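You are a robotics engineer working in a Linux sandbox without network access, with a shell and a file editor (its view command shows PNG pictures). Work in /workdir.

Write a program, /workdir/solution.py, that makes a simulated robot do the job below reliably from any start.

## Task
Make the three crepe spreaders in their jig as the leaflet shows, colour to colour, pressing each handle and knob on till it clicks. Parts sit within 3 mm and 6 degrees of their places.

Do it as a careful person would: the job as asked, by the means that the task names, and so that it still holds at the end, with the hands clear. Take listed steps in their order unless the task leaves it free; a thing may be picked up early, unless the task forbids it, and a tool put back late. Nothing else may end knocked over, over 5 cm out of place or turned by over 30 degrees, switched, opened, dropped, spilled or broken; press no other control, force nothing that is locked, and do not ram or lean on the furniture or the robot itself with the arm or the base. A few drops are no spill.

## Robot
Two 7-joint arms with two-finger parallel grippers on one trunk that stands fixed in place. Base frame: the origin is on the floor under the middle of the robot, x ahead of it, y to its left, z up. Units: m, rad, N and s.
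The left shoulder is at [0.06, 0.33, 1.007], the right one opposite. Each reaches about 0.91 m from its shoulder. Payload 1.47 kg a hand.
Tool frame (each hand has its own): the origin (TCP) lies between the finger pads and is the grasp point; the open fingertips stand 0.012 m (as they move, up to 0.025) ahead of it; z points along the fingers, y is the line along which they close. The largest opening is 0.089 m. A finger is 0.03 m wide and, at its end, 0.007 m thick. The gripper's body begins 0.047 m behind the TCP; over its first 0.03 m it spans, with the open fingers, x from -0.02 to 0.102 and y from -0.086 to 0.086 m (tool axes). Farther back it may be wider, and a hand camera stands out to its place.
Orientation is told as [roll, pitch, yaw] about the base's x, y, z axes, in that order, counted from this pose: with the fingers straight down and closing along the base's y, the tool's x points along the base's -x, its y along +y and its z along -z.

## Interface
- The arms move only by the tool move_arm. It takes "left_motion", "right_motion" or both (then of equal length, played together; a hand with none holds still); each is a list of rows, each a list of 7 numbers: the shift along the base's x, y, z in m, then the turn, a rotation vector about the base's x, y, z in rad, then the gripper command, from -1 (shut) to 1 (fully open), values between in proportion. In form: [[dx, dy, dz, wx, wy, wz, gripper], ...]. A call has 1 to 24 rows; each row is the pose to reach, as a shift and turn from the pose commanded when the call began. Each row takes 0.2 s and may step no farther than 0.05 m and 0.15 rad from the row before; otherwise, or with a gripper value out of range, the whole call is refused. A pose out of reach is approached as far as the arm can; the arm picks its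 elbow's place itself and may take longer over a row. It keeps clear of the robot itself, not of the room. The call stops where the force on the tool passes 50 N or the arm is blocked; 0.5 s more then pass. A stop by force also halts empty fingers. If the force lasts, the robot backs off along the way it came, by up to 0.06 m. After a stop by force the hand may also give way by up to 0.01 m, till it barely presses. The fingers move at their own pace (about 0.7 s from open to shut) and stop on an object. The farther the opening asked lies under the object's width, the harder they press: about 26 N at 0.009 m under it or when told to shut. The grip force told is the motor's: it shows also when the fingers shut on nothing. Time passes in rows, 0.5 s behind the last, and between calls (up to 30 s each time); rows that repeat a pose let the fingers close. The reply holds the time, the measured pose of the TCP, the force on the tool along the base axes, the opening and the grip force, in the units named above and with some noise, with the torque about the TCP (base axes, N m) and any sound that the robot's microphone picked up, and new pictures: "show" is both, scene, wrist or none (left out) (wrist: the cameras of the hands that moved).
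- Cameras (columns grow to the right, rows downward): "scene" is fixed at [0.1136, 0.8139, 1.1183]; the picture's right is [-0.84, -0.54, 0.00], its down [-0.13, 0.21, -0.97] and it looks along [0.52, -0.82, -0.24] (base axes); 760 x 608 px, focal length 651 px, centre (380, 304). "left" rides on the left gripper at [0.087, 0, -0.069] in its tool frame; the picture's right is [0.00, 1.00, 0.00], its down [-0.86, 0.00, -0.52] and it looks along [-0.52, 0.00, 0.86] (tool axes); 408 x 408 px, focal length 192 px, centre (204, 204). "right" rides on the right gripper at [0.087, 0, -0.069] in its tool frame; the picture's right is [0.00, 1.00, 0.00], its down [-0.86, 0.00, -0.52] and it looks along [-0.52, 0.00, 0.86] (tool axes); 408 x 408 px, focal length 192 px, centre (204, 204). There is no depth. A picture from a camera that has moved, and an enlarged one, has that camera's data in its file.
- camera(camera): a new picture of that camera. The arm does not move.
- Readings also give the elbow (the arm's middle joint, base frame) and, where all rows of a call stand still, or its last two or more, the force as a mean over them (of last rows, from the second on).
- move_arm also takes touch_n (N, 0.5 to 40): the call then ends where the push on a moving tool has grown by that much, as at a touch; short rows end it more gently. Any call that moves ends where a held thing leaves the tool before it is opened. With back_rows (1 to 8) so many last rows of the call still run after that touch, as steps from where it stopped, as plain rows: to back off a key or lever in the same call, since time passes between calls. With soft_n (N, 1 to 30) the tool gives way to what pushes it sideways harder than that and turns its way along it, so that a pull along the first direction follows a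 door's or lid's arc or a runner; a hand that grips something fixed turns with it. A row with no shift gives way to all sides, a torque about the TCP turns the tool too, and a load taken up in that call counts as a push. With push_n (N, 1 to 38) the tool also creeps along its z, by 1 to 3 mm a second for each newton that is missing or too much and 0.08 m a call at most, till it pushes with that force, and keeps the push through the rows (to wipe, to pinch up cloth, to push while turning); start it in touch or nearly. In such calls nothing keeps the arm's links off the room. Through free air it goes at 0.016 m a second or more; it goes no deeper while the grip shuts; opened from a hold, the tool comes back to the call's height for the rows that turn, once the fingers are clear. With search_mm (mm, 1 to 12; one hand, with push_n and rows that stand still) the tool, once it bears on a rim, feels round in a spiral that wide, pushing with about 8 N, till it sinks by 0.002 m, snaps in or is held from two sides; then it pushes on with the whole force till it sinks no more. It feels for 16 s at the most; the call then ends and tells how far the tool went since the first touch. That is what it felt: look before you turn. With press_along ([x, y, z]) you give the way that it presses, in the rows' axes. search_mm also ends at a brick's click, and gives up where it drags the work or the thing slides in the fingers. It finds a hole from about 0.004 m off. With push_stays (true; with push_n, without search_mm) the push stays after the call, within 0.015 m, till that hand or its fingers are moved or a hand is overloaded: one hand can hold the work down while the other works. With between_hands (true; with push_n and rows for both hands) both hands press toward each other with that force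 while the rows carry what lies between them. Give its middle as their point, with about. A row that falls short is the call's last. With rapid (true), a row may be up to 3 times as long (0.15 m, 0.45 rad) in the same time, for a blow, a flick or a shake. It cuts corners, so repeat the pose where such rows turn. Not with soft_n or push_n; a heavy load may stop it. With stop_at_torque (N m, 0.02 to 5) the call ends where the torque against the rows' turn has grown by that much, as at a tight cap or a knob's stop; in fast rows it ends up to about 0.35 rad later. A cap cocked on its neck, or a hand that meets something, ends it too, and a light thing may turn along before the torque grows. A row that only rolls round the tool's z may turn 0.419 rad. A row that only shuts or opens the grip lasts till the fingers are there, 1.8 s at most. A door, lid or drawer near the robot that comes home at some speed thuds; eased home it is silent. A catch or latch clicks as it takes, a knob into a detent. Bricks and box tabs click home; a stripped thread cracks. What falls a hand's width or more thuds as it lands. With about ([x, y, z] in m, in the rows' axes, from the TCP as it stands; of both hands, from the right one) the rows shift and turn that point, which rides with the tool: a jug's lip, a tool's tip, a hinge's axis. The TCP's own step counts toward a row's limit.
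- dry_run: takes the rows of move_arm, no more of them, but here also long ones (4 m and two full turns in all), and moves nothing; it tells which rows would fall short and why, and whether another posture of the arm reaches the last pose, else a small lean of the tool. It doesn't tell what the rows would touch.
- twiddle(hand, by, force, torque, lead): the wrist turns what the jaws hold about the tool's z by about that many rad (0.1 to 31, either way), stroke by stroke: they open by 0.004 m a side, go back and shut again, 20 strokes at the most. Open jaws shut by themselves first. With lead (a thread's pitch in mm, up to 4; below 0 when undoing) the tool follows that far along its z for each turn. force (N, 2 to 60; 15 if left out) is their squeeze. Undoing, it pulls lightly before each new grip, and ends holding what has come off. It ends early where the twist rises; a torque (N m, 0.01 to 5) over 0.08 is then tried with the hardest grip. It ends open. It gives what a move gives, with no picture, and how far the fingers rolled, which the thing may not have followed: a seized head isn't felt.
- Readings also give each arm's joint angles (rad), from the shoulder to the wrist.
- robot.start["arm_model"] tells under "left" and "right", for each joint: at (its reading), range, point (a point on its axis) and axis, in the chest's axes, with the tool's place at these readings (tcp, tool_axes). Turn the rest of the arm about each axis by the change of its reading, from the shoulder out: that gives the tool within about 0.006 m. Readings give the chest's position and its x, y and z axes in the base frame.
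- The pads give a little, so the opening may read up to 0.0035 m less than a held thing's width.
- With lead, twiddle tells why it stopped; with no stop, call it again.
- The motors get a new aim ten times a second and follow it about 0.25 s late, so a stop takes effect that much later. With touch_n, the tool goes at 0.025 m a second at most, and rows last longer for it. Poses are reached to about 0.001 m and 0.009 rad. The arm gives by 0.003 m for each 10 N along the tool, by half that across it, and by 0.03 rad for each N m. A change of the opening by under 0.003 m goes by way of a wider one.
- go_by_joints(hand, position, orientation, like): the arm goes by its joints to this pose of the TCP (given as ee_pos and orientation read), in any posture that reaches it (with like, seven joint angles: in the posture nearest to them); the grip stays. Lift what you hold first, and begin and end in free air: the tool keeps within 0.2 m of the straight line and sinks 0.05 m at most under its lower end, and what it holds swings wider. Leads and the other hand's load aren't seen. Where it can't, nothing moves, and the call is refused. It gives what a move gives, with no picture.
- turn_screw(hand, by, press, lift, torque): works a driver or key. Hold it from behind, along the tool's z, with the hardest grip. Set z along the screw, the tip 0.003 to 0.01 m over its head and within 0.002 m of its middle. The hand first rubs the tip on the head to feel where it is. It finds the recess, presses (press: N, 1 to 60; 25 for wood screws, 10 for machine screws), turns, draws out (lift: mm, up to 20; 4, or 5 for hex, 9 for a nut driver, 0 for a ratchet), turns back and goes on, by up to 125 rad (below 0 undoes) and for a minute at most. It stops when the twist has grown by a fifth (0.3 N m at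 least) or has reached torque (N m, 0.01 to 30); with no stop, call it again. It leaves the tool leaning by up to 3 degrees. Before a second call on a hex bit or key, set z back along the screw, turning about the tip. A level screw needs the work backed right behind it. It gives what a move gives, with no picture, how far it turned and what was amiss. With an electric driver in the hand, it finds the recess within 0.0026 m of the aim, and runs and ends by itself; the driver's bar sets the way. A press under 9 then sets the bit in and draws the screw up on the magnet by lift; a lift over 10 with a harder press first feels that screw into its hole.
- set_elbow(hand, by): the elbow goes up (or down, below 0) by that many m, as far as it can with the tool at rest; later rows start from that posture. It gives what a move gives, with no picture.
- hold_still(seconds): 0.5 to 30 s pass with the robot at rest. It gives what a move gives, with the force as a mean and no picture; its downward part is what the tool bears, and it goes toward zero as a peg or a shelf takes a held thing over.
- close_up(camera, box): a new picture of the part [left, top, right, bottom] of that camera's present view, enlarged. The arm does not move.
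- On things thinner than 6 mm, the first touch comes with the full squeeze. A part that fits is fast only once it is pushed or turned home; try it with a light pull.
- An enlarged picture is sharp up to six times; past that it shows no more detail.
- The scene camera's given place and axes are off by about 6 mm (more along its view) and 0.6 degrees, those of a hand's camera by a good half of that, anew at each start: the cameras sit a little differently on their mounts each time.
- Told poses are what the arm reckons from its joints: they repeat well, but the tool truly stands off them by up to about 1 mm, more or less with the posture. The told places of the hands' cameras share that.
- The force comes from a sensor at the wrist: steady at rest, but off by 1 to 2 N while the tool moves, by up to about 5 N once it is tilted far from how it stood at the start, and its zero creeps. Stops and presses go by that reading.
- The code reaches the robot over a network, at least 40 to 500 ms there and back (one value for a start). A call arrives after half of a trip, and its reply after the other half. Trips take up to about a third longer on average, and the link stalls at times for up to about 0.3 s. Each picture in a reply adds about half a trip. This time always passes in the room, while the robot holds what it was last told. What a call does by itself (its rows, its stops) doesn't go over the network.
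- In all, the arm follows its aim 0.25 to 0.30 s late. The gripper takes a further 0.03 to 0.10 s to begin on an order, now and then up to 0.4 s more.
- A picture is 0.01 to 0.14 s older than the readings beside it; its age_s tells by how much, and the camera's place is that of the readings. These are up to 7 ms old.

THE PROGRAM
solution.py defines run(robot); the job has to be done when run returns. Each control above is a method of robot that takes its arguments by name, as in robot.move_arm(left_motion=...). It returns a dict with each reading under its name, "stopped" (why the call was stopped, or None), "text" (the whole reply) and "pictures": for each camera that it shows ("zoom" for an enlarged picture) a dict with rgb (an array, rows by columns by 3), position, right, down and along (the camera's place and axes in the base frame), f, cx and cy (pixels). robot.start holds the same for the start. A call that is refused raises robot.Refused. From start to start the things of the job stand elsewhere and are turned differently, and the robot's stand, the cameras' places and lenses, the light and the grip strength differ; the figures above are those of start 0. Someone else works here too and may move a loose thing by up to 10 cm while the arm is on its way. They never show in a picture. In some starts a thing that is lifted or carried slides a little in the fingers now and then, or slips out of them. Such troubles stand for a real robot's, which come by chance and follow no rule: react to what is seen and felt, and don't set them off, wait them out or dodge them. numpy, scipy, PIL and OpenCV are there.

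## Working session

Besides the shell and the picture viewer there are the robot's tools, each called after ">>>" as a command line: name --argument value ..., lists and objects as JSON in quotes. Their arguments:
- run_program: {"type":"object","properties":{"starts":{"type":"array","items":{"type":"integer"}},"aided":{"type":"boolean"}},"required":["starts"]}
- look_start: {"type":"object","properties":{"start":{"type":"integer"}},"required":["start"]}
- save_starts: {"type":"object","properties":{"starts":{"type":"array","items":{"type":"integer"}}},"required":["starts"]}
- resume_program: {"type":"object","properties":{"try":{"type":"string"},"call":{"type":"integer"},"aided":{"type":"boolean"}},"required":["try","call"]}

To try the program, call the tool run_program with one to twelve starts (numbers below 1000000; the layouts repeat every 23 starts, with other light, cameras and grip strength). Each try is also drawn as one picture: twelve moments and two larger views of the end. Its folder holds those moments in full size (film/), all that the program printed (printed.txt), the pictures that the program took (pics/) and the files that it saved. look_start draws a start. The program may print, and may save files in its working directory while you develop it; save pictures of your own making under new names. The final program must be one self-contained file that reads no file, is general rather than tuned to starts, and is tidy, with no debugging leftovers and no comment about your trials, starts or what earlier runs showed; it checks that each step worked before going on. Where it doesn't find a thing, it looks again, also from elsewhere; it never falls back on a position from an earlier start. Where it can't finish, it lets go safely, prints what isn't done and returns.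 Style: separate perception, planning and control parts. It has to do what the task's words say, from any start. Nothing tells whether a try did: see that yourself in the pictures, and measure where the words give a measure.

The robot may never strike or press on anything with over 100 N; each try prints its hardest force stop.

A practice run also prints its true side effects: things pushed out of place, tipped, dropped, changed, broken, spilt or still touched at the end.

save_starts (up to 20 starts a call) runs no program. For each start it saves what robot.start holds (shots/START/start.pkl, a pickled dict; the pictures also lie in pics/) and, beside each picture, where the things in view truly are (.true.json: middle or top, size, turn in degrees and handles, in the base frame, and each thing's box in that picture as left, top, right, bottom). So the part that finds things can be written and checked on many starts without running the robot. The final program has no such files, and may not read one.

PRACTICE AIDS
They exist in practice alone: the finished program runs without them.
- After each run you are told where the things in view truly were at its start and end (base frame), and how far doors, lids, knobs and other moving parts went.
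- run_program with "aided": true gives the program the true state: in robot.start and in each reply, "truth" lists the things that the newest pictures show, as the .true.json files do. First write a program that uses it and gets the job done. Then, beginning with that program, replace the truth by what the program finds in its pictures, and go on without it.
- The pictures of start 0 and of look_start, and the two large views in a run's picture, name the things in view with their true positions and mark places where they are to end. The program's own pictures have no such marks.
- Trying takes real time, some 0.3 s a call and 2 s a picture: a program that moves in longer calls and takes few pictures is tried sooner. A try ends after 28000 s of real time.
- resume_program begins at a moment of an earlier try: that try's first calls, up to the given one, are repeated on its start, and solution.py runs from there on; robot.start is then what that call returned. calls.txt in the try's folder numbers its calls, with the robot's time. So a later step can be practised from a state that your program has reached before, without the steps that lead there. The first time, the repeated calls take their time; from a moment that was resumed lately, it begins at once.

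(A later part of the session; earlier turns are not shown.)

```bash
cd /workdir && cat src/c_percept.py
```

```text
# ======================================================================================
# Perception
# ======================================================================================

Edges = namedtuple('Edges', 'view points normals pixels found paint scale')
Fit = namedtuple('Fit', 'pose support count painted coloured error')
Sighting = namedtuple('Sighting', 'pose view')

# Spreads (three shifts, three turns) that hold a fit near its first guess.
RESTING = (0.02, 0.02, 0.0005, 0.003, 0.003, 0.06)
STANDING = (0.02, 0.02, 0.0005, 0.01, 0.01, 0.3)
LOOSE = (0.02, 0.02, 0.01, 0.3, 0.3, 0.3)
TUMBLED = (0.01, 0.01, 0.01, 0.4, 0.4, 0.4)
SEATED = (0.004, 0.004, 0.004, 0.05, 0.05, 0.05)
HELD = (0.002, 0.001, 0.002, 0.008, 0.03, 0.008)

COARSE = (0.007, 0.004, 0.002, 0.001)


def chroma(rgb):
    """How red, green and blue a colour is, whatever its brightness; then how wooden."""
    r, g, b = np.moveaxis(np.log(rgb + 8.0), -1, 0)
    red = r - g - 0.7 * np.maximum(g - b, 0) - np.maximum(b - g, 0)
    wood = ramp(r - b, 0.08, 0.25) * ramp(r - g, -0.08, 0.0) * (1 - ramp(red, 0.25, 0.45))
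    return np.stack([red, g - np.maximum(r, b), b - np.maximum(r, g), wood], -1).astype(np.float32)


FAINT = np.array([0.10, 0.05, -0.12])
VIVID = np.array([0.45, 0.32, 0.20])


def sample(image, pixels):
    """Values of an image at pixel positions, given as an array of n x m x 2."""
    pixels = np.clip(pixels, -5, 5000).astype(np.float32)
    return np.concatenate([cv2.remap(image, pixels[k:k + 30000], None, cv2.INTER_LINEAR,
                                     borderMode=cv2.BORDER_REPLICATE) for k in range(0, len(pixels), 30000)])


class Lens:
    """How a hand's camera truly sits on its mount: a shift and a turn in the camera's axes."""

    def __init__(self):
        self.error = np.zeros(6)


class View:
    """A picture from a hand's camera, with the pose and opening of that hand."""

    def __init__(self, picture, lens, tool, opening):
        self.rgb = np.asarray(picture['rgb'], np.float32)
        self.size = np.array(self.rgb.shape[1::-1])
        axes = np.column_stack([picture['right'], picture['down'], picture['along']])
        self.told = pose(picture['position'], turn(turn_vector(axes)))
        self.focal = picture['f']
        self.centre = np.array([picture['cx'], picture['cy']]) - 0.5
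        self.lens, self.tool = lens, tool
        self.gripper = placed(tool, gripper_boxes(opening))
        self.soft = cv2.GaussianBlur(self.rgb, (0, 0), 0.7)
        self.chroma = chroma(self.soft)

    @property
    def pose(self):
        return self.told @ pose(self.lens.error[:3], turn(self.lens.error[3:]))

    def project(self, points):
        """Pixels and depths of points."""
        local = carry(inverse(self.pose), points)
        depth = np.maximum(local[..., 2], 0.005)
        return local[..., :2] / depth[..., None] * self.focal + self.centre, depth

    def rays(self, pixels):
        flat = (np.asarray(pixels, float) - self.centre) / self.focal
        return unit(np.concatenate([flat, np.ones_like(flat[..., :1])], -1)) @ self.pose[:3, :3].T

    def within(self, pixels, border=2):
        return ((pixels >= border) & (pixels <= self.size - 1 - border)).all(-1)

    def sees(self, points, boxes):
        pixels, depth = self.project(points)
        return self.within(pixels) & (depth > 0.02) & ~Boxes(self.gripper + boxes).hide(self.pose[:3, 3], points)

    def patches(self, paint):
        """Middles of the patches of one colour: vivid ones, their thickest places, and faint spots on wood."""
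        level = self.chroma[..., paint]
        wooden = cv2.blur(self.chroma[..., WOOD], (9, 9)) > 0.35
        spots = (level > FAINT[paint]) & (level - cv2.blur(level, (11, 11)) > 0.12) & wooden
        vivid = (level > VIVID[paint]).astype(np.uint8)
        depth = cv2.distanceTransform(cv2.morphologyEx(vivid, cv2.MORPH_CLOSE, np.ones((3, 3))), cv2.DIST_L2, 5)
        thickest = (depth > 4) & (depth >= cv2.dilate(depth, np.ones((11, 11))))
        found = []
        for mask, least in ((vivid, 6), (thickest, 1), (spots, 3)):
            _, _, stats, middles = cv2.connectedComponentsWithStats(mask.astype(np.uint8))
            for k in 1 + np.argsort(-stats[1:, 4])[:25]:
                if stats[k, 4] >= least and all(np.hypot(*(middles[k] - other)) > 2 for other in found):
                    found.append(middles[k])
        return np.array(found).reshape(-1, 2)


# ---- Fitting a shape's outline to the pictures ---------------------------------------

def outline(shape, at, view):
    """Points of the shape's rim and rings in a view: outward picture normals, paint, and which are rim."""
    hulls = []
    for corners, paint in shape.pieces:
        pixels, depth = view.project(carry(at, corners))
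        order = cv2.convexHull(pixels.astype(np.float32), returnPoints=False)[:, 0]
        a, b = order, np.roll(order, -1)
        side = pixels[b] - pixels[a]
        normal = unit(side[:, ::-1] * (1, -1))
        normal *= np.sign(np.sum(normal * (pixels[a] - pixels[a].mean(0))))
        ends = np.cumsum(np.linalg.norm(side, axis=1)) + 1e-9
        count = int(np.clip(ends[-1] / 3, 18, 160))
        marks = (np.arange(count) + 0.5) * ends[-1] / count
        k = np.searchsorted(ends, marks)
        share = 1 - (ends[k] - marks) / (np.linalg.norm(side[k], axis=1) + 1e-9)
        share = share * depth[a[k]] / (share * depth[a[k]] + (1 - share) * depth[b[k]])
        points = corners[a[k]] + share[:, None] * (corners[b[k]] - corners[a[k]])
        hulls.append((points, normal[k], np.full(count, paint), normal, np.sum(normal * pixels[a], 1)))
    points, normals, paints = (np.concatenate([hull[k] for hull in hulls]) for k in range(3))
    beyond = view.project(carry(at, points))[0] + 1.5 * normals
    free = ~np.any([(beyond @ normal.T < limit).all(1) for *_, normal, limit in hulls], 0)
    if shape.band:
        paints[(points[:, 2] > shape.band[0]) & (points[:, 2] < shape.band[1])] = shape.band[2]
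    groups = [(points[free], normals[free], paints[free], free[free])]
    eye = carry(inverse(at), view.pose[:3, 3])
    for ring in shape.rings:
        here, along, inside = (view.project(carry(at, ring.points + 1e-4 * way))[0]
                               for way in (0, ring.tangent, ring.inward))
        normal = unit((along - here)[:, ::-1] * (1, -1))
        normal *= -np.sign(np.sum(normal * (inside - here), 1))[:, None]
        shown = np.sum(unit(eye - ring.points) * ring.facing, 1) > 0.25
        groups.append((ring.points[shown], normal[shown], np.full(shown.sum(), ring.paint), ~shown[shown]))
    return tuple(np.concatenate(column) for column in zip(*groups))


def trace(shape, at, view, reach, blockers):
    """Look across the expected outline, as far as reach, for the edges in the picture."""
    points, normals, paint, on_rim = outline(shape, at, view)
    pixels, depth = view.project(carry(at, points))
    shown = view.within(pixels, 4) & (depth > 0.02) & ~blockers.hide(view.pose[:3, 3], carry(at, points))
    if not shown.any():
        return None
    points, normals, paint, pixels = points[shown], normals[shown], paint[shown], pixels[shown]
    scale = view.focal / depth[shown]
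    span = np.clip(reach * scale, 1.5, 40)
    steps = np.arange(-np.ceil(span.max()) - 3, np.ceil(span.max()) + 3.1, 0.5)
    line = pixels[:, None] + steps[None, :, None] * normals[:, None]
    aside = (normals[:, ::-1] * (0.8, -0.8))[:, None]
    colours = sum(sample(view.rgb, line + k * aside) for k in (-1, 0, 1)) / 3
    slope = np.zeros(colours.shape[:2])
    slope[:, 1:-1] = np.linalg.norm(colours[:, 2:] - colours[:, :-2], axis=-1)
    inner, outer, offsets = colours[:, :-8], colours[:, 8:], steps[4:-4]
    rows, column = np.arange(len(points)), np.minimum(paint, WOOD)
    level_in, level_out = chroma(inner)[rows, :, column], chroma(outer)[rows, :, column]
    light_in, light_out = inner.sum(-1) + 30, outer.sum(-1) + 30
    contrast = np.abs(inner - outer).sum(-1) / (light_in + light_out)
    faint = FAINT[np.minimum(paint, BLUE)][:, None]
    gate = np.select(
        [paint[:, None] == WOOD, paint[:, None] == DARK],
        [level_in * ramp(contrast, 0.025, 0.07), ramp(light_out / light_in, 1.1, 1.4)],
        ramp(level_in - level_out, 0.08, 0.25) * ramp(level_in, faint - 0.1, faint + 0.1))
    glare = ramp(inner.min(-1), 130, 180) * ramp(light_in / light_out, 1.1, 1.3)
    gate = np.maximum(gate, glare * on_rim[shown, None])
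    near = np.exp(-0.7 * (offsets / span[:, None]) ** 2) * (np.abs(offsets) <= span[:, None])
    peak = (slope[:, 4:-4] >= slope[:, 3:-5]) & (slope[:, 4:-4] >= slope[:, 5:-3])
    merit = np.sqrt(slope[:, 4:-4]) * gate * near * peak * (gate > 0.4)
    best = merit.argmax(1)
    window = best[:, None] + np.arange(2, 7)
    weights = slope[rows[:, None], window] ** 3 + 1e-9
    offset = (steps[window] * weights).sum(1) / weights.sum(1)
    return Edges(view, points, normals, pixels + offset[:, None] * normals, merit[rows, best] > 0.8, paint, scale)


def misfit(edges, at):
    """How many pixels each outline point lies outside the edge that was found for it."""
    return np.sum((edges.view.project(carry(at, edges.points))[0] - edges.pixels) * edges.normals, 1)


def fit(shape, guess, views, spread, boxes=(), reaches=COARSE, axes=np.eye(3), pivot=(0, 0, 0)):
    """The pose near a guess at which the shape's outline lies best on the pictures' edges.

    spread tells how far the pivot may shift along, and the shape turn about, the given axes.
    The fit tells what was found of the outline (support, count) and of its coloured stretches
    (painted, coloured), each as a share and as a number of points, and a mean error from 0 to 1.
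    """
    blockers = [Boxes(view.gripper + list(boxes)) for view in views]
    basis = np.kron(np.eye(2), axes)
    stiffness = basis @ np.diag(1 / np.square(spread)) @ basis.T
    at = guess.copy()
    for reach in reaches:
        traced = [trace(shape, at, view, reach, hidden) for view, hidden in zip(views, blockers)]
        traced = [edges for edges in traced if edges]
        if not traced:
            return Fit(guess, 0.0, 0, 0.0, 0, 1.0)
        for _ in range(3):
            centre = carry(at, pivot)
            strayed = np.r_[centre - carry(guess, pivot), turn_vector(at[:3, :3] @ guess[:3, :3].T)]
            hessian, pull = stiffness.copy(), stiffness @ strayed
            for edges in traced:
                camera, points = edges.view.pose, carry(at, edges.points)
                local = carry(inverse(camera), points)
                slant = -np.sum(edges.normals * local[:, :2], 1) / local[:, 2]
                push = np.column_stack([edges.normals, slant]) @ camera[:3, :3].T * edges.scale[:, None]
                jacobian = np.hstack([push, np.cross(points - centre, push)])
                error = misfit(edges, at)
                noise = 0.8 + 0.0003 * edges.scale
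                weight = edges.found / noise ** 2 / (1 + (error / (0.3 + 0.25 * reach * edges.scale)) ** 2)
                hessian += jacobian.T @ (jacobian * weight[:, None])
                pull += jacobian.T @ (weight * error)
            step = -np.linalg.solve(hessian, pull)
            at = pose(centre + step[:3], turn(step[3:])) @ pose(-centre) @ at
    off = np.concatenate([np.where(e.found, np.abs(misfit(e, at)) / (0.6 + 0.0005 * e.scale), 1) for e in traced])
    good, painted = off < 1, np.concatenate([e.paint < WOOD for e in traced])
    coloured = good[painted].sum()
    return Fit(at, good.mean(), good.sum(), (coloured + 2 * (good.mean() - 0.15)) / (painted.sum() + 2), coloured,
               np.minimum(off, 1).mean())


def calibrate(lens, views, jig, boxes):
    """Find how a camera sits on its mount from several views of the jig; gives the jig's pose."""
    at = jig.pose
    for reach in (0.008, 0.004, 0.002, 0.001):
        traced = [trace(jig.shape, at, view, reach, Boxes(view.gripper + boxes)) for view in views]
        traced = [edges for edges in traced if edges]

        def errors(values, start=at):
            lens.error = values[:6]
            moved = start @ pose((*values[6:8], 0), turn(Z * values[8]))
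            prior = values / np.repeat((0.004, 0.008, 0.05), 3)
            return np.concatenate([(misfit(e, moved) / e.scale)[e.found] / 0.001 for e in traced] + [prior])

        values = least_squares(errors, np.r_[lens.error, 0, 0, 0], loss='soft_l1', f_scale=0.3, x_scale=0.001).x
        lens.error = values[:6]
        at = at @ pose((*values[6:8], 0), turn(Z * values[8]))
    return at


# ---- Finding things ------------------------------------------------------------------

def likeness(shape, poses, view):
    """A quick score, 0 to 1, for each of many poses: do the probes fall on the right paint?"""
    probes, paint = shape.probes, shape.probes[:, 4].astype(int)
    points = np.einsum('nij,kj->nki', poses[:, :3, :3], probes[:, :3]) + poses[:, None, :3, 3]
    pixels, depth = view.project(points)
    level = sample(view.chroma, pixels)[:, np.arange(len(paint)), paint]
    column = np.minimum(paint, BLUE)
    score = np.where(paint == WOOD, level, ramp(level, FAINT[column] - 0.1, VIVID[column]))
    rod = probes[:, 3] > 0
    if rod.any():
        along = unit(pixels[:, rod][:, -1] - pixels[:, rod][:, 0])
        across = (along[:, ::-1] * (1, -1))[:, None]
        radius = (probes[rod, 3] * view.focal / depth[:, rod])[..., None]
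        contrast = 0
        for side in (-1, 1):
            inner, outer = (sample(view.soft, pixels[:, rod] + side * across * reach)
                            for reach in (0.55 * radius, 1.3 * radius + 1))
            contrast += ramp(np.abs(inner - outer).sum(-1) / (inner + outer + 20).sum(-1), 0.02, 0.15)
        score[:, rod] *= 0.3 + 0.35 * contrast
    return np.where(view.within(pixels), score, 0.2).mean(1)


def distinct(poses, scores, points, apart, count):
    """The best poses that put the given points at clearly different places."""
    places = np.einsum('nij,kj->nki', poses[:, :3, :3], points) + poses[:, None, :3, 3]
    scores, chosen = scores.copy(), []
    while len(chosen) < count and scores.max(initial=0) > 0.3:
        k = scores.argmax()
        chosen.append(poses[k])
        scores[np.linalg.norm(places - places[k], axis=-1).max(1) < apart] = 0
    return chosen


def on_patches(shape, view, attitudes):
    """Poses that put one of the shape's anchors on a patch of its colour.

    attitudes are poses with the rotations and heights to try.
    """
    eye, poses = view.pose[:3, 3], [attitudes[:0]]
    rays = {paint: view.rays(view.patches(paint)) for paint in {paint for _, paint in shape.anchors}}
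    for anchor, paint in shape.anchors:
        offset = attitudes[:, :3, :3] @ anchor
        drop = attitudes[:, 2, 3] + offset[:, 2] - eye[2]
        for ray in rays[paint][rays[paint][:, 2] < -0.2]:
            moved = attitudes.copy()
            moved[:, :3, 3] = eye + ray * (drop / ray[2])[:, None] - offset
            poses.append(moved[drop < -0.02])
    return np.concatenate(poses)


def guesses(thing, view, poses, world, count):
    """The likeliest of many poses, leaving out those that are hidden, off the bench or inside other things."""
    scores = likeness(thing.shape, poses, view) if len(poses) else np.zeros(0)
    best = np.argsort(-scores)[:3000]
    poses, scores = poses[best], scores[best]
    if thing in world.parts and len(poses):
        middles, anchors = (poses[:, :3, :3] @ point + poses[:, :3, 3]
                            for point in (thing.middle, thing.shape.anchors[0][0]))
        low, high = world.bench()
        scores *= ((middles[:, :2] > low) & (middles[:, :2] < high)).all(1)
        scores *= Boxes(world.boxes(without=[thing, world.base_of(thing)])).distance(middles) > 0.35 * thing.width
        scores *= view.sees(anchors + thing.width / 2 * unit(view.pose[:3, 3] - anchors), world.boxes(without=[thing]))
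    return distinct(poses, scores, thing.shape.probes[:, :3], 0.012, count)


def convincing(found):
    return found is not None and found.support > 0.55 and found.painted > 0.55 and found.count >= 12


def merit(found):
    return (found.support + found.painted + 0.3 * ramp(found.coloured, 0, 8)) * found.count / (found.count + 10)


def best_of(fits):
    return max(filter(convincing, fits), key=merit, default=None)


def search(thing, views, attitudes, spread, world, count):
    """The best fit of a thing anywhere in the views, or None."""
    boxes = world.boxes(without=[thing])
    fits = [fit(thing.shape, guess, [view], spread, boxes, pivot=thing.middle) for view in views
            for guess in guesses(thing, view, on_patches(thing.shape, view, attitudes), world, count)]
    fits = sorted(filter(convincing, fits), key=merit, reverse=True)[:4]
    if len(views) > 1:
        fits = [fit(thing.shape, found.pose, views, spread, boxes, pivot=thing.middle) for found in fits]
    return best_of(fits)


def headings(count, attitude):
    return np.array([pose(rotation=turn(Z * 2 * np.pi * k / count)) @ attitude for k in range(count)])


def find_upright(thing, views, world):
    """Find a thing the right way up, on the table or in the stand."""
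    height, count, spread = {
        'jig': (0, 120, RESTING), 'bar': (BAR_HEIGHT, 180, RESTING),
        'handle': (STAND_TOP, 1, STANDING), 'knob': (0, 1, RESTING)}[thing.kind]
    return search(thing, views, headings(count, pose(Z * (TABLE + height))), spread, world, 4)


def fallen_attitudes(part):
    """Rotations and heights in which a dropped part may lie: on the table, the board or other parts."""
    if part.kind == 'handle':
        leans = [turn(Y * (np.pi / 2 - rise)) for rise in (-0.3, -0.15, 0, 0.15, 0.3, 0.5, 0.8, 1.1, 1.35, 1.57)]
    elif part.kind == 'bar':
        leans = [turn(Y * rise) @ turn(X * roll) for rise in (-0.16, 0, 0.16) for roll in (0, -1.57, 1.57)]
    else:
        leans = [np.eye(3)]
    return np.concatenate([headings(1 if part.kind == 'knob' else 90, part.lying(lean, TABLE + height))
                           for lean, height in product(leans, (0, BOARD, 0.03))])


def find_anyhow(part, views, world):
    """Find a part however it lies, as long as its colour shows. A knob is taken for a ball."""
    attitudes = np.concatenate([fallen_attitudes(part), world.seat(part)[None]])
    return search(part, views, attitudes, LOOSE, world, 10 if part.kind == 'knob' else 6)


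def find_bare_bar(bar, views, world):
    """Find a bar that shows no dots, near where it was last seen."""
    boxes, steps = world.boxes(without=[bar]), np.arange(-0.15, 0.151, 0.01)
    attitudes = np.concatenate([headings(48, bar.lying(turn(X * np.pi), TABLE + height))[:24]
                                for height in (0, BOARD, 0.03)])
    poses = np.tile(attitudes, (len(steps) ** 2, 1, 1))
    poses[:, :2, 3] = np.repeat(bar.last_seen[:2] + list(product(steps, steps)), len(attitudes), 0)
    fits = [fit(bar.shape, guess, views[:1], LOOSE, boxes, pivot=bar.middle)
            for guess in guesses(bar, views[0], poses, world, 8)]
    found = best_of(found for found in fits if found.count > 40)
    return found and best_of(fit(bar.shape, found.pose @ roll, views, LOOSE, boxes, pivot=bar.middle)
                             for roll in bar.rolls())


def fit_turned_knob(knob, at, views, boxes):
    """The best fit of a knob about a pose, whichever way its axis points."""
    axes = [axis for axis in product((-1, 0, 1), repeat=3) if any(axis)]
    starts = [knob.turned(at, turn(Z * heading_of(axis)) @ turn(Y * angle_between(Z, np.array(axis)))) for axis in axes]
    fits = [fit(knob.shape, start, views, TUMBLED, boxes, COARSE[1:], pivot=knob.middle) for start in starts]
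    return min(fits, key=lambda found: found.error)


def fit_sightings(part, sightings, world):
    """The pose of a part that agrees with sightings from several sides, or None."""
    views, boxes = [sighting.view for sighting in sightings], world.boxes(without=[part])
    if part.kind != 'knob':
        rolls = part.rolls() if part.kind == 'bar' else [np.eye(4)]
        found = best_of(fit(part.shape, sighting.pose @ roll, views, LOOSE, boxes, pivot=part.middle)
                        for sighting in sightings for roll in rolls)
        return found and found.pose
    found = fit_turned_knob(part, sightings[-1].pose, views, boxes)
    if not convincing(found):
        return None
    return part.turned(found.pose, np.eye(3)) if is_upright(found.pose) else found.pose


def find_held(part, views, guess, boxes):
    """A part between the fingers: where it is expected, or slid and pivoted between the pads."""
    tool, half = views[0].tool, part.shape.boxes[0][1]
    pad = carry(tool, 0.012 * Z)

    def fit_from(start):
        return fit(part.shape, start, views, HELD, boxes, axes=tool[:3, :3], pivot=carry(inverse(start), pad))

    unmoved = fit_from(guess)
    if part.kind == 'knob':
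        turned = unmoved if unmoved.error < 0.2 else fit_turned_knob(part, unmoved.pose, views, boxes)
        return best_of([turned if turned.error < unmoved.error - 0.1 else unmoved])
    along = guess[:3, half.argmax()]
    across = np.cross(along, tool[:3, 1])
    poses = np.array([pose(pad, turn(tool[:3, 1] * angle)) @ shifted(guess, along * slide + across * aside - pad)
                      for angle, slide, aside in product(np.arange(-1.2, 1.21, 0.06),
                                                         np.arange(-1, 1.01, 0.05) * half.max(), (-0.008, 0, 0.008))])
    others = distinct(poses, likeness(part.shape, poses, views[0]), part.shape.probes[:, :3], 0.008, 3)
    others += [shifted(guess, along * slide) for slide in np.arange(-0.04, 0.021, 0.005)]
    moved = max(map(fit_from, others), key=merit)
    return best_of([moved if merit(moved) > merit(unmoved) + 0.12 else unmoved])


def find_again(thing, views, world):
    """A loose thing close to where it is thought to be, or None."""
    return best_of([fit(thing.shape, thing.pose, views, RESTING, world.boxes(without=[thing]), pivot=thing.middle)])


def find_base(part, views, world):
    """The thing that a part goes on, measured anew about the part's seat, or None. It needn't show its colour."""
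    base = world.base_of(part)
    seat = carry(inverse(base.pose), world.seat(part)[:3, 3])
    lean = 0.012 if part.kind == 'knob' else 0.003
    spread = (0.003, 0.003, 0.0005, lean, lean, 0.02)
    found = fit(base.shape, base.pose, views, spread, world.boxes(without=[base]), pivot=seat)
    return found if found.support > 0.6 and found.count >= 12 else None


def is_seated(part, views, world):
    """Whether the views show a part in its place."""
    seat = world.seat(part)
    found = fit(part.shape, seat, views, SEATED, world.boxes(without=[part]), pivot=part.middle)
    return convincing(found) and found.coloured > 3 and part.apart(seat, found.pose) < 0.004


def find_leaflet(views):
    """The leaflet's pose from its pale edges against the table, or None."""
    up, half = turn(Y * LEAFLET_LEAN) @ Z, LEAFLET_WIDTH / 2
    inner = [Y * y + 0.008 * up for y in np.linspace(0.01 - half, half - 0.01, 14)]
    outer = [Y * y - 0.01 * X for y in np.linspace(0.01 - half, half - 0.01, 14)]
    for side, height in product((-1, 1), (0.01, 0.03, 0.05, 0.07)):
        inner.append(Y * side * (half - 0.008) + height * up)
        outer.append(Y * side * (half + 0.01) + height * up)

    def score(x, y, yaw):
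        places = np.stack(np.meshgrid(x, y, [TABLE]), -1).reshape(-1, 1, 3)
        total, seen = 0, 3
        for view in views:
            a, b = (view.project(places + np.array(points) @ turn(Z * yaw).T)[0] for points in (inner, outer))
            paper, table = np.log(sample(view.soft, a) + 8), np.log(sample(view.soft, b) + 8)
            pale = 1 - ramp(np.ptp(paper, axis=-1), 0.3, 0.45)
            shown = view.within(a) & view.within(b)
            total = total + (shown * pale * np.clip(paper[..., 0] - table[..., 0], -0.1, 0.4) / 0.4).sum(1)
            seen = seen + shown.sum(1)
        k = np.argmax(total / seen)
        return (total / seen)[k], *places[k, 0, :2], yaw

    _, x, y, yaw = max(score(np.arange(0.68, 1.0, 0.008), np.arange(-0.5, 0.65, 0.015), yaw)
                       for yaw in np.arange(-0.45, 0.46, 0.045))
    near = np.arange(-0.016, 0.017, 0.002)
    best, x, y, yaw = max(score(x + near, y + near, yaw + more) for more in np.arange(-0.04, 0.041, 0.01))
    return pose((x, y, TABLE), turn(Z * yaw)) if best > 0.5 else None
```

```bash
cd /workdir && cat src/d_plan.py
```

```text
# ======================================================================================
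# Planning
# ======================================================================================

Style = namedtuple('Style', 'grip opening cost')
Approach = namedtuple('Approach', 'entry joints path')
Pick = namedtuple('Pick', 'arm grip opening approach')
Place = namedtuple('Place', 'goal spin watch')

EASY_POSTURE = np.array([0, 0.7, 0, 2.0, 0, 0.0, 0])
OVERHEAD = 1.06
LOOK_LEVEL = TABLE + 0.035
WATCH_DISTANCE = 0.065
LIFT = 0.04
# How deep a part goes into its seat, and from where (above, before, aside) the seat may be looked at.
ENTRY = {'bar': CRADLE_TOP - BOARD, 'handle': TENON, 'knob': PEG}
SEAT_WATCH = {'bar': [(0.042, 0, 0)], 'handle': [(0.04, 0.025, 0)],
              'knob': [(0.028, 0.05, 0), (0.028, 0.04, 0.04), (0.028, 0.04, -0.04)]}


def attitude(heading, tilt):
    """A tool's rotation: the fingers lean from straight down toward a heading, the camera on top."""
    return turn(Z * heading) @ turn(-Y * tilt) @ np.diag([1.0, -1.0, -1.0])


def home_of(world, outward):
    """Where a hand waits: high up, to its own side, and clear of the wall."""
    y = max(0.42 * outward, world.bench()[0][1] + 0.17)
    return pose((0.47, y, 1.08), attitude(0.2 * outward, 0.4))


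def balls_at(frames, balls):
    """Balls that ride on each of many frames."""
    centres = np.einsum('nij,kj->nki', frames[:, :3, :3], balls[:, :3]) + frames[:, None, :3, 3]
    return np.concatenate([centres, np.broadcast_to(balls[:, 3:], centres.shape[:2] + (1,))], -1)


def unlikeness(tools, other):
    """How much each tool pose differs from another; a radian counts as much as 0.15 m."""
    return (np.linalg.norm(turn_vector(tools[:, :3, :3] @ other[:3, :3].T), axis=1)
            + np.linalg.norm(tools[:, :3, 3] - other[:3, 3], axis=1) / 0.15)


def straight(start, goal, step=0.025, long_way=False):
    """Poses along a line, after the start; the turn is split into one about the vertical and a lean."""
    quaternion = Rotation.from_matrix(goal[:3, :3] @ start[:3, :3].T).as_quat()
    twist = wrap(2 * np.arctan2(quaternion[2], quaternion[3]))
    lean = turn_vector(turn(-Z * twist) @ goal[:3, :3] @ start[:3, :3].T)
    if long_way:
        twist -= np.copysign(2 * np.pi, twist)
    shift = goal[:3, 3] - start[:3, 3]
    count = int(max(np.linalg.norm(shift) / step, np.hypot(twist, np.linalg.norm(lean)) / (4 * step))) + 1
    return [pose(start[:3, 3] + share * shift, turn(Z * share * twist) @ turn(share * lean) @ start[:3, :3])
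            for share in np.arange(1, count + 1) / count]


def detours(start, goal):
    """Paths between two poses, the short and low ones first."""
    low, high = sorted((start[2, 3], goal[2, 3]))
    lines = [([], [])]
    for height, front in product((low, high, high + 0.03, high + 0.08, high + 0.15, high + 0.24), (9, 0.53, 0.44)):
        sides = []
        for end in (start, goal):
            raised = shifted(end, Z * max(height - end[2, 3], 0))
            drawn = shifted(raised, X * min(front - end[0, 3], 0))
            sides.append([raised, drawn, shifted(drawn, Z * (height - drawn[2, 3]))])
        if height < 1.2 and (front > 1 or max(start[0, 3], goal[0, 3]) > front):
            lines.append((sides[0], sides[1][::-1]))

    def effort(line):
        points = np.array([corner[:3, 3] for corner in (start, *line[0], *line[1], goal)])
        return np.linalg.norm(np.diff(points, axis=0), axis=1) @ (points[1:, 2] + points[:-1, 2] - 2 * TABLE + 0.1)

    far_round = angle_between(start[:3, 1], goal[:3, 1]) > 1.6
    for long_way, (out, back) in product((False, True)[:1 + far_round], sorted(lines, key=effort)):
        corners, path = [start, *out, *back, goal], []
        for k, (a, b) in enumerate(zip(corners, corners[1:])):
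            if not np.allclose(a, b, atol=1e-4):
                path += straight(a, b, long_way=long_way and k == len(out)) + [b]
        yield np.array(path or [goal])


class Arm:
    """The joints of one arm, as the robot describes them, and the state they are in."""

    def __init__(self, start, side):
        model = start['arm_model'][side]
        chest = pose(start['chest position'], np.array(start['chest axes']).T)
        self.side, self.outward = side, 1 if side == 'left' else -1
        self.zero, self.limits = np.array(model['at']), np.array(model['range'])
        self.points = carry(chest, model['point'])
        self.axes = unit(np.array(model['axis']) @ chest[:3, :3].T)
        self.skews = np.cross(np.eye(3), self.axes[:, None])
        self.zero_tool = chest @ pose(model['tcp'], np.array(model['tool_axes']).T)
        self.tool, self.joints = self.zero_tool, self.zero
        self.home = self.home_joints = None
        self.shunned = []

    def set_home(self, world):
        self.home = home_of(world, self.outward)
        self.home_joints = self.easiest(self.home[None])[0][0]

    def forward(self, joints):
        """Tool poses, and the points and directions of the joints' axes, for many postures."""
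        angles = (joints - self.zero)[..., None, None]
        turns = np.eye(3) + np.sin(angles) * self.skews + (1 - np.cos(angles)) * (self.skews @ self.skews)
        frames = np.tile(np.eye(4), (len(joints), 7, 1, 1))
        frames[..., :3, :3] = turns
        frames[..., :3, 3] = self.points - np.einsum('nkij,kj->nki', turns, self.points)
        for k in range(1, 7):
            frames[:, k] = frames[:, k - 1] @ frames[:, k]
        points = np.einsum('nkij,kj->nki', frames[..., :3, :3], self.points) + frames[..., :3, 3]
        return frames[:, 6] @ self.zero_tool, points, np.einsum('nkij,kj->nki', frames[..., :3, :3], self.axes)

    def solve(self, tools, joints, steps, relax=0.0):
        """The postures nearest to the given ones that reach the tool poses, and which of them do.

        With relax, the spare freedom of the arm is used to bring its rolling joints toward zero.
        """
        for _ in range(steps):
            now, points, axes = self.forward(joints)
            turns = turn_vector(tools[:, :3, :3] @ now[:, :3, :3].transpose(0, 2, 1))
            error = np.hstack([tools[:, :3, 3] - now[:, :3, 3], 0.3 * turns])
            reached = np.linalg.norm(error, axis=1) < 0.001
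            if reached.all() and not relax:
                break
            columns = np.concatenate([np.cross(axes, now[:, None, :3, 3] - points), 0.3 * axes], -1)
            wish = -relax * joints * (0.3, 0, 1, 0, 0.6, 0, 0.4)
            square = columns.transpose(0, 2, 1) @ columns + 1e-4 * np.eye(6)
            rest = error - np.einsum('nk,nki->ni', wish, columns)
            step = wish + (columns @ np.linalg.solve(square, rest[..., None]))[..., 0]
            step /= np.maximum(np.abs(step).max(1, keepdims=True) / 0.3, 1)
            joints = np.clip(joints + step, *self.limits.T)
        return joints, reached

    def easiest(self, tools):
        """An easy posture for each tool pose, and which poses are in reach."""
        joints, _ = self.solve(tools, np.tile(EASY_POSTURE, (len(tools), 1)), 22, relax=0.4)
        return self.solve(tools, joints, 6)

    def slack(self, joints):
        """How far each posture is from a joint's limit or a stretched elbow."""
        to_limits = np.minimum(joints - self.limits[:, 0], self.limits[:, 1] - joints)
        return np.minimum(to_limits.min(-1), joints[..., 3] - 0.55)

    def track(self, path, joints):
        """The postures that the arm takes along a path, or None if it can't follow."""
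        postures, least = [], min(0.05, self.slack(joints) - 0.02)
        for tool in path:
            (joints,), (reached,) = self.solve(tool[None], joints[None], 6)
            if not reached or self.slack(joints) < least:
                return None
            postures.append(joints)
        return np.array(postures)

    def balls(self, joints):
        """Balls that fill the arm from the elbow to the wrist, with a margin, for many postures."""
        _, points, axes = self.forward(joints)
        elbow, wrist = points[:, 3], points[:, 4]
        bend = wrist + axes[:, 4] * np.sum((elbow - wrist) * axes[:, 4], 1, keepdims=True)
        corner = points[:, 6] + axes[:, 6] * np.sum((wrist - points[:, 6]) * axes[:, 6], 1, keepdims=True)
        balls = [(corner, 0.06), (wrist + 0.025 * axes[:, 5], 0.068), (wrist - 0.025 * axes[:, 5], 0.068),
                 *((wrist + share * (bend - wrist), 0.08) for share in (0.2, 0.4, 0.6, 0.8)),
                 (bend, 0.07), (elbow, 0.095)]
        return np.stack([np.column_stack([centre, np.full(len(joints), radius)]) for centre, radius in balls], 1)


class Room:
    """Tells how much room an arm has, with its fingers at some opening and perhaps a part in them."""

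    def __init__(self, world, arm, opening, without=(), part=None, hold=None):
        self.arm = arm
        fingers, body = gripper_balls(opening)
        self.hand = np.vstack([fingers + (0, 0, 0, 0.001), body + (0, 0, 0, 0.005)])
        if part is not None:
            self.hand = np.vstack([self.hand, balls_at(hold[None], part.shape.balls)[0]])
        idle = -arm.outward
        other_arm = box((0, home_of(world, idle)[1, 3] - 0.1 * idle, 1.06), (0.55, 0.6 * idle, 1.6))
        self.things = Boxes(world.boxes(without) + world.walls() + [other_arm])
        self.trunk = Boxes([box((-0.3, -0.4, 0), (0.13, 0.4, 1.07))])

    def gaps(self, balls, trunk=True):
        """For each set of balls, the least gap to the things and to the table."""
        centres, radii = balls[..., :3].reshape(-1, 3), balls[..., 3]
        away = np.concatenate([self.things.distance(centres[k:k + 5000]) for k in range(0, len(centres), 5000)])
        if trunk:
            away = np.minimum(away, self.trunk.distance(centres))
        return (away.reshape(radii.shape) - radii).min(1), (balls[..., 2] - radii).min(1) - TABLE

    def of_hand(self, tools):
        return np.minimum(*self.gaps(balls_at(np.asarray(tools), self.hand)))

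    def of_arm(self, postures):
        balls = self.arm.balls(postures)
        return np.minimum.reduce([*self.gaps(balls[:, :3]), *self.gaps(balls[:, 3:], trunk=False)])

    def over_table(self, tools):
        """Which tool poses keep the hand off the table, with the fingers level or pointing down."""
        lowest = tools[:, 2, 3] + (tools[:, 2, :3] @ self.hand[:, :3].T - self.hand[:, 3]).min(1)
        return (tools[:, 2, 2] < 0.15) & (lowest > TABLE)

    def crowding(self, tools):
        """A cost for each tool pose that grows as the hand nears things; infinite where it touches."""
        cost, possible = np.full(len(tools), np.inf), np.flatnonzero(self.over_table(tools))
        if len(possible):
            gap = self.gaps(balls_at(tools[possible], self.hand))[0]
            cost[possible] = np.where(gap > 0, 1.5 * ramp(-gap, -0.012, 0) ** 2, np.inf)
        return cost

    def strain(self, tools, cost):
        """Adds to finite costs how awkward each tool pose is for the arm."""
        cost, possible = cost.copy(), np.flatnonzero(np.isfinite(cost))
        if len(possible):
            joints, reached = self.arm.easiest(tools[possible])
            slack, room = self.arm.slack(joints), self.of_arm(joints)
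            awkward = (2 * ramp(-slack, -0.5, 0) ** 2 + ramp(-room, -0.03, 0)
                       + 0.04 * np.square(joints[:, ::2]).sum(1))
            cost[possible] += np.where(reached & (slack > 0.08) & (room > 0), awkward, np.inf)
        for tool in self.arm.shunned:
            cost += 3 * ramp(-unlikeness(tools, tool), -0.9, 0)
        return cost

    def can_swing(self, start, end):
        """Whether the way is clear when all joints go evenly from one posture to another."""
        postures = np.linspace(start, end, 25)
        gaps = np.minimum(self.of_hand(self.arm.forward(postures)[0]) - 0.015, self.of_arm(postures))
        return gaps.min() > min(0, gaps[0] - 0.003)

    def follow(self, path, joints, need=0.0):
        """The posture at the end of a path, or None if the path is blocked or out of reach."""
        if np.any(self.of_hand(path) < need):
            return None
        postures = self.arm.track(path, joints)
        if postures is None or self.of_arm(postures).min() < min(0, self.of_arm(joints[None])[0] - 0.003):
            return None
        return postures[-1]

    def routes(self, start, joints, goal):
        """Clear paths to a goal, each with the posture at its end."""
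        first, last = self.of_hand([start, goal])
        for path in detours(start, goal):
            from_start, from_goal = (np.linalg.norm(path[:, :2, 3] - end[:2, 3], axis=1) for end in (start, goal))
            need = np.minimum(np.minimum(first + 0.2 * from_start, last + 0.2 * from_goal), 0.025) - 0.004
            end = self.follow(path, joints, need)
            if end is not None:
                yield path, end

    def ways_up(self, start, joints):
        """Clear paths to above all things, where the arm may change its posture freely."""
        for near, far in ((0.42, 0.7), (0.5, 0.6), (0.5, 0.5)):
            goal = start.copy()
            goal[0, 3], goal[2, 3] = np.clip(start[0, 3], near, far), max(start[2, 3], OVERHEAD)
            if self.arm.solve(goal[None], joints[None], 15)[1][0]:
                yield from islice(self.routes(start, joints, goal), 1)

    def swing_up(self, joints):
        """A posture above all things to which the arm can go by its joints, or None."""
        postures = np.array([joints + share * (self.arm.home_joints - joints) + np.eye(7)[1] * lift
                             for share, lift in product((0, 0.2, 0.4, 0.7, 1), np.arange(-0.9, 0.91, 0.15))])
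        postures = postures[(self.arm.forward(postures)[0][:, 2, 3] > OVERHEAD) & (self.arm.slack(postures) > -0.1)]
        nearest_first = postures[np.argsort(np.linalg.norm(postures - joints, axis=1))]
        return next((posture for posture in nearest_first if self.can_swing(joints, posture)), None)

    def approach(self, goal, joints):
        """How to come down to a goal from above so as to be there in the given posture, or None."""
        for path, entry_joints in self.ways_up(goal, joints):
            if self.can_swing(self.arm.home_joints, entry_joints):
                return Approach(path[-1], entry_joints, np.array([*path[-2::-1], goal, goal]))
        return None


# ---- Grasps --------------------------------------------------------------------------

def spins(part):
    """The turns that leave a part looking the same."""
    return headings(2 if part.kind == 'bar' else 24, np.eye(4))


def styles(part, any_way):
    """Ways to hold a part, the best first: the tool's pose in the part's frame, the opening before, and a cost.

    With any_way, also those that only serve to turn a fallen part over.
    """
    rolls = [np.eye(4)]
    if part.kind == 'bar':
        spots = [(part.middle + X * x, 25 * abs(x)) for x in (0, -0.02, 0.02)]
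        tilts, best, depths = (0, 0.2, 0.35, 0.5, 0.65, 0.8, 0.95), 0.5, (0.007, 0.0045, 0.002, -0.001)
        rolls = part.rolls() if any_way else rolls
    elif part.kind == 'handle':
        spots = [(Z * (HANDLE_LENGTH[part.colour] / 2 + z), 20 * abs(z - 0.005)) for z in (0.005, -0.012, 0.025, 0.045)]
        tilts, best, depths = (1.0, 1.15, 1.3, 1.45, 1.57), 1.25, (0.017, 0.008, 0.0045, 0.0025)
        tilts = np.outer((-1, 1), np.linspace(0.7, 2.44, 7)).ravel() if any_way else tilts
    else:
        spots = [(part.middle, 0)]
        tilts, best, depths = (0.05, 0.25, 0.45, 0.65, 0.85, 1.05, 1.25, 1.4, 1.55), 0.75, (0.011, 0.009, 0.006, 0.003)
        tilts = np.arange(-3.1, 3.2, 0.2) if any_way else tilts
        best = best if is_upright(part.pose) else 1.35
    found, frames = [], part.pose @ spins(part)
    squat = part.kind == 'bar' or (part.kind == 'knob' and is_upright(part.pose))
    for (spot, off_centre), tilt, roll, (rank, depth), (spare, tight) in product(
            spots, tilts, rolls, enumerate(depths), ((0.02, 0), (0.008, 1.2))):
        # A leaning hand holds a squat part with the lower half of its pads, to keep them off the table.
        raised = 0.008 * np.clip(2 * np.sin(tilt), -1, 1) * squat
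        for lift in (0, -0.006, 0.006) if any_way and part.kind == 'knob' else (raised,):
            grip = roll @ pose(spot, attitude(0, tilt)) @ pose((lift, 0, depth - fingertip(part.width)))
            steepest = (frames @ grip)[:, 2, 2].min()
            awkward = 1 + steepest if any_way else abs(tilt - best)
            if steepest < 0.15:
                found.append(Style(grip, part.width + spare, off_centre + awkward + 0.35 * rank + tight))
    return sorted(found, key=lambda style: style.cost)


def ways_out(tool):
    """Directions in which an open hand can come to a part or leave it, the better ones first."""
    back = -tool[:3, 2]
    return (Z, back) if back[2] > 0.6 else (back, unit(back + Z), Z)


def seat_watches(part, tool, goal):
    """From where a hand that holds a part may look at a goal, given the hand's pose when the part is there.

    Those come first whose camera is to one side of the bar, so that a handle stands out against the board.
    """
    ahead = unit(np.cross(Z, tool[:3, 1]))
    watches = [shifted(tool, Z * above - ahead * before + np.cross(Z, ahead) * aside)
               for above, before, aside in SEAT_WATCH[part.kind]]
    return sorted(watches, key=lambda watch: -min(abs(carry(watch, CAMERA_MOUNT)[1] - goal[1, 3]), 0.03))


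class Planner:
    def __init__(self, world, arms):
        self.world, self.arms = world, arms

    def costs(self, arm, part, frames, choices):
        """For each style and each pose of a part: the cost of having the hand there, open and shut."""
        tools = np.array([frames @ style.grip for style in choices])
        shut = Room(self.world, arm, part.width, [part])
        cost = np.zeros(tools.shape[:2])
        for opening in {style.opening for style in choices}:
            rows = np.array([style.opening == opening for style in choices])
            crowding = Room(self.world, arm, opening, [part]).crowding(tools[rows].reshape(-1, 4, 4))
            cost[rows] = crowding.reshape(-1, len(frames))
        tools = tools.reshape(-1, 4, 4)
        return shut.strain(tools, np.where(shut.over_table(tools), cost.ravel(), np.inf)).reshape(cost.shape)

    def pick(self, part, goals, any_way=False):
        """The best way to take a part so that it can be brought to one of the goals, or None."""
        turns, choices = spins(part), styles(part, any_way)
        frames = (np.array(goals)[:, None] @ turns).reshape(-1, 4, 4)
        for tier in [choices[:14]] + [choices[k:k + 56] for k in range(14, len(choices), 56)]:
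            options = []
            for arm in self.arms if tier else ():
                taking = self.costs(arm, part, part.pose @ turns, tier)
                usable = np.flatnonzero(np.isfinite(taking).any(1))
                if len(usable):
                    leaving = self.costs(arm, part, frames, [tier[k] for k in usable]).min(1)
                    options += [(tier[k].cost + taking[k, s] + last, arm, tier[k], turns[s])
                                for k, last in zip(usable, leaving) for s in np.argsort(taking[k])[:4]]
            options = sorted((option for option in options if np.isfinite(option[0])), key=lambda option: option[0])
            for _, arm, style, spin in options[:4] + options[4::5][:8]:
                pick = self.rehearse(arm, part, spin @ style.grip, style.opening, goals)
                if pick:
                    return pick
        return None

    def rehearse(self, arm, part, grip, opening, goals):
        """Goes through a whole transfer in thought; gives the pick if all of it works."""
        tool = part.pose @ grip
        joints, lifted = arm.easiest(tool[None])[0][0], shifted(tool, Z * LIFT)
        beside = Room(self.world, arm, opening, [part])
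        lifted_joints = beside.follow(straight(tool, lifted, 0.01), joints)
        if lifted_joints is None or not self.place(arm, part, inverse(grip), goals, lifted, lifted_joints):
            return None
        for way in ways_out(tool):
            watch = shifted(tool, way * WATCH_DISTANCE)
            watch_joints = beside.follow(straight(tool, watch, 0.01), joints)
            if watch_joints is not None:
                approach = Room(self.world, arm, opening).approach(watch, watch_joints)
                if approach:
                    return Pick(arm, grip, opening, approach)
        return None

    def place(self, arm, part, hold, goals, start, joints):
        """The best way to bring a held part to one of the goals and leave it there, or None."""
        options = list(product(goals, spins(part)))
        tools = np.array([goal @ spin @ inverse(hold) for goal, spin in options])
        released = Room(self.world, arm, part.width + 0.008, [part])
        loaded = Room(self.world, arm, part.width, [part], part, hold)
        swing = np.linalg.norm(turn_vector(tools[:, :3, :3] @ start[:3, :3].T), axis=1)
        travel = np.linalg.norm(tools[:, :3, 3] - start[:3, 3], axis=1)
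        cost = released.strain(tools, released.crowding(tools) + 0.25 * swing + travel)
        for k in np.argsort(cost)[:min(4, np.isfinite(cost).sum())]:
            for watch in seat_watches(part, tools[k], options[k][0]):
                above = shifted(tools[k], Z * (watch[2, 3] - tools[k][2, 3]))
                for _, end in islice(loaded.routes(start, joints, watch), 1):
                    if released.follow(straight(watch, above) + straight(above, tools[k], 0.01), end) is not None:
                        return Place(*options[k], watch)
        return None

    def viewpoints(self, arm, point, distance, shown):
        """Tool poses from which an arm's camera sees a point: easy and near ones, and unlike the views shown."""
        sight = unit(np.array([-0.38, 0, 0.925]))
        bearing = heading_of(point - arm.points[0])
        choices = list(product(np.arange(-1.8, 1.81, 0.3), (0.15, 0.4, 0.65, 0.9, 1.15), (0, 0.06, 0.12)))
        rotations = np.array([attitude(bearing + aside, tilt) for aside, tilt, _ in choices])
        farther = np.array(choices)[:, 2]
        eyes = point - (distance + farther)[:, None] * (rotations @ sight)
        tools = np.array([pose(eye - rotation @ CAMERA_MOUNT, rotation) for eye, rotation in zip(eyes, rotations)])
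        room = Room(self.world, arm, FULL_OPENING)
        cost = np.where(room.of_hand(tools) > 0.025, 12 * farther, np.inf)
        for aside in 0.01 * spokes(4):
            cost += Boxes(self.world.boxes()).hide(point + aside, eyes)
        for view in shown:
            cost += 3 * ramp(-unlikeness(tools, view.tool), -1.8, 0) ** 2
        cost = room.strain(tools, cost)
        return [(cost[k], tools[k]) for k in np.argsort(cost)[:6] if np.isfinite(cost[k])]

    def free_spots(self, part, near):
        """A few points of the table with room around them for a part, close to a point."""
        low, high = self.world.bench()
        spots = np.array([(x, y, TABLE) for x in np.arange(low[0] + 0.17, high[0] - 0.36, 0.03)
                          for y in np.arange(low[1] + 0.25, high[1] - 0.15, 0.03)])
        room = Boxes(self.world.boxes(without=[part])).distance(spots + 0.01 * Z) - part.shape.boxes[0][1].max()
        cost = np.linalg.norm(spots - near, axis=1) + 6 * np.maximum(0.07 - room, 0)
        chosen = []
        for _ in range(4):
            chosen.append(spots[cost.argmin()])
            cost[np.linalg.norm(spots - chosen[-1], axis=1) < 0.1] = np.inf
        return chosen

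    def rests(self, part, at):
        """Lists of poses in which a part that is now at a pose can be left on the table.

        The handiest attitude comes first and the present one last. A bar that can't be laid the right
        way up is left on an edge, past its balance, so that it tips on by a quarter turn.
        """
        all_round, lying = np.arange(8) * np.pi / 4, (turn(Y * np.pi / 2), (-0.7, 0, 0.7), 0)
        attitudes = {
            'bar': [(np.eye(3), all_round[:4], 0), (turn(X * 0.66), all_round, 0.007), (turn(X * 2.16), all_round, 0.007)],
            'handle': [lying],
            'knob': [(np.eye(3), [0], 0), lying] if is_upright(at) else [lying]}[part.kind]
        spots = self.free_spots(part, at[:3, 3])
        for rotation, angles, above in attitudes + [(at[:3, :3], all_round, 0)]:
            yield [pose(spot, turn(Z * angle)) @ part.lying(rotation, above) for spot in spots for angle in angles]

    def lookouts(self, near):
        """Points of the bench to look at for a lost thing, the likeliest first."""
        low, high = self.world.bench()
        points = [np.array([x, y, LOOK_LEVEL]) for x in np.linspace(low[0] + 0.16, high[0] - 0.2, 3)
                  for y in np.linspace(low[1] + 0.18, high[1] - 0.18, 4)]
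        return [np.array([*near[:2], LOOK_LEVEL])] * 3 + sorted(points, key=lambda point: np.linalg.norm(point - near))
```

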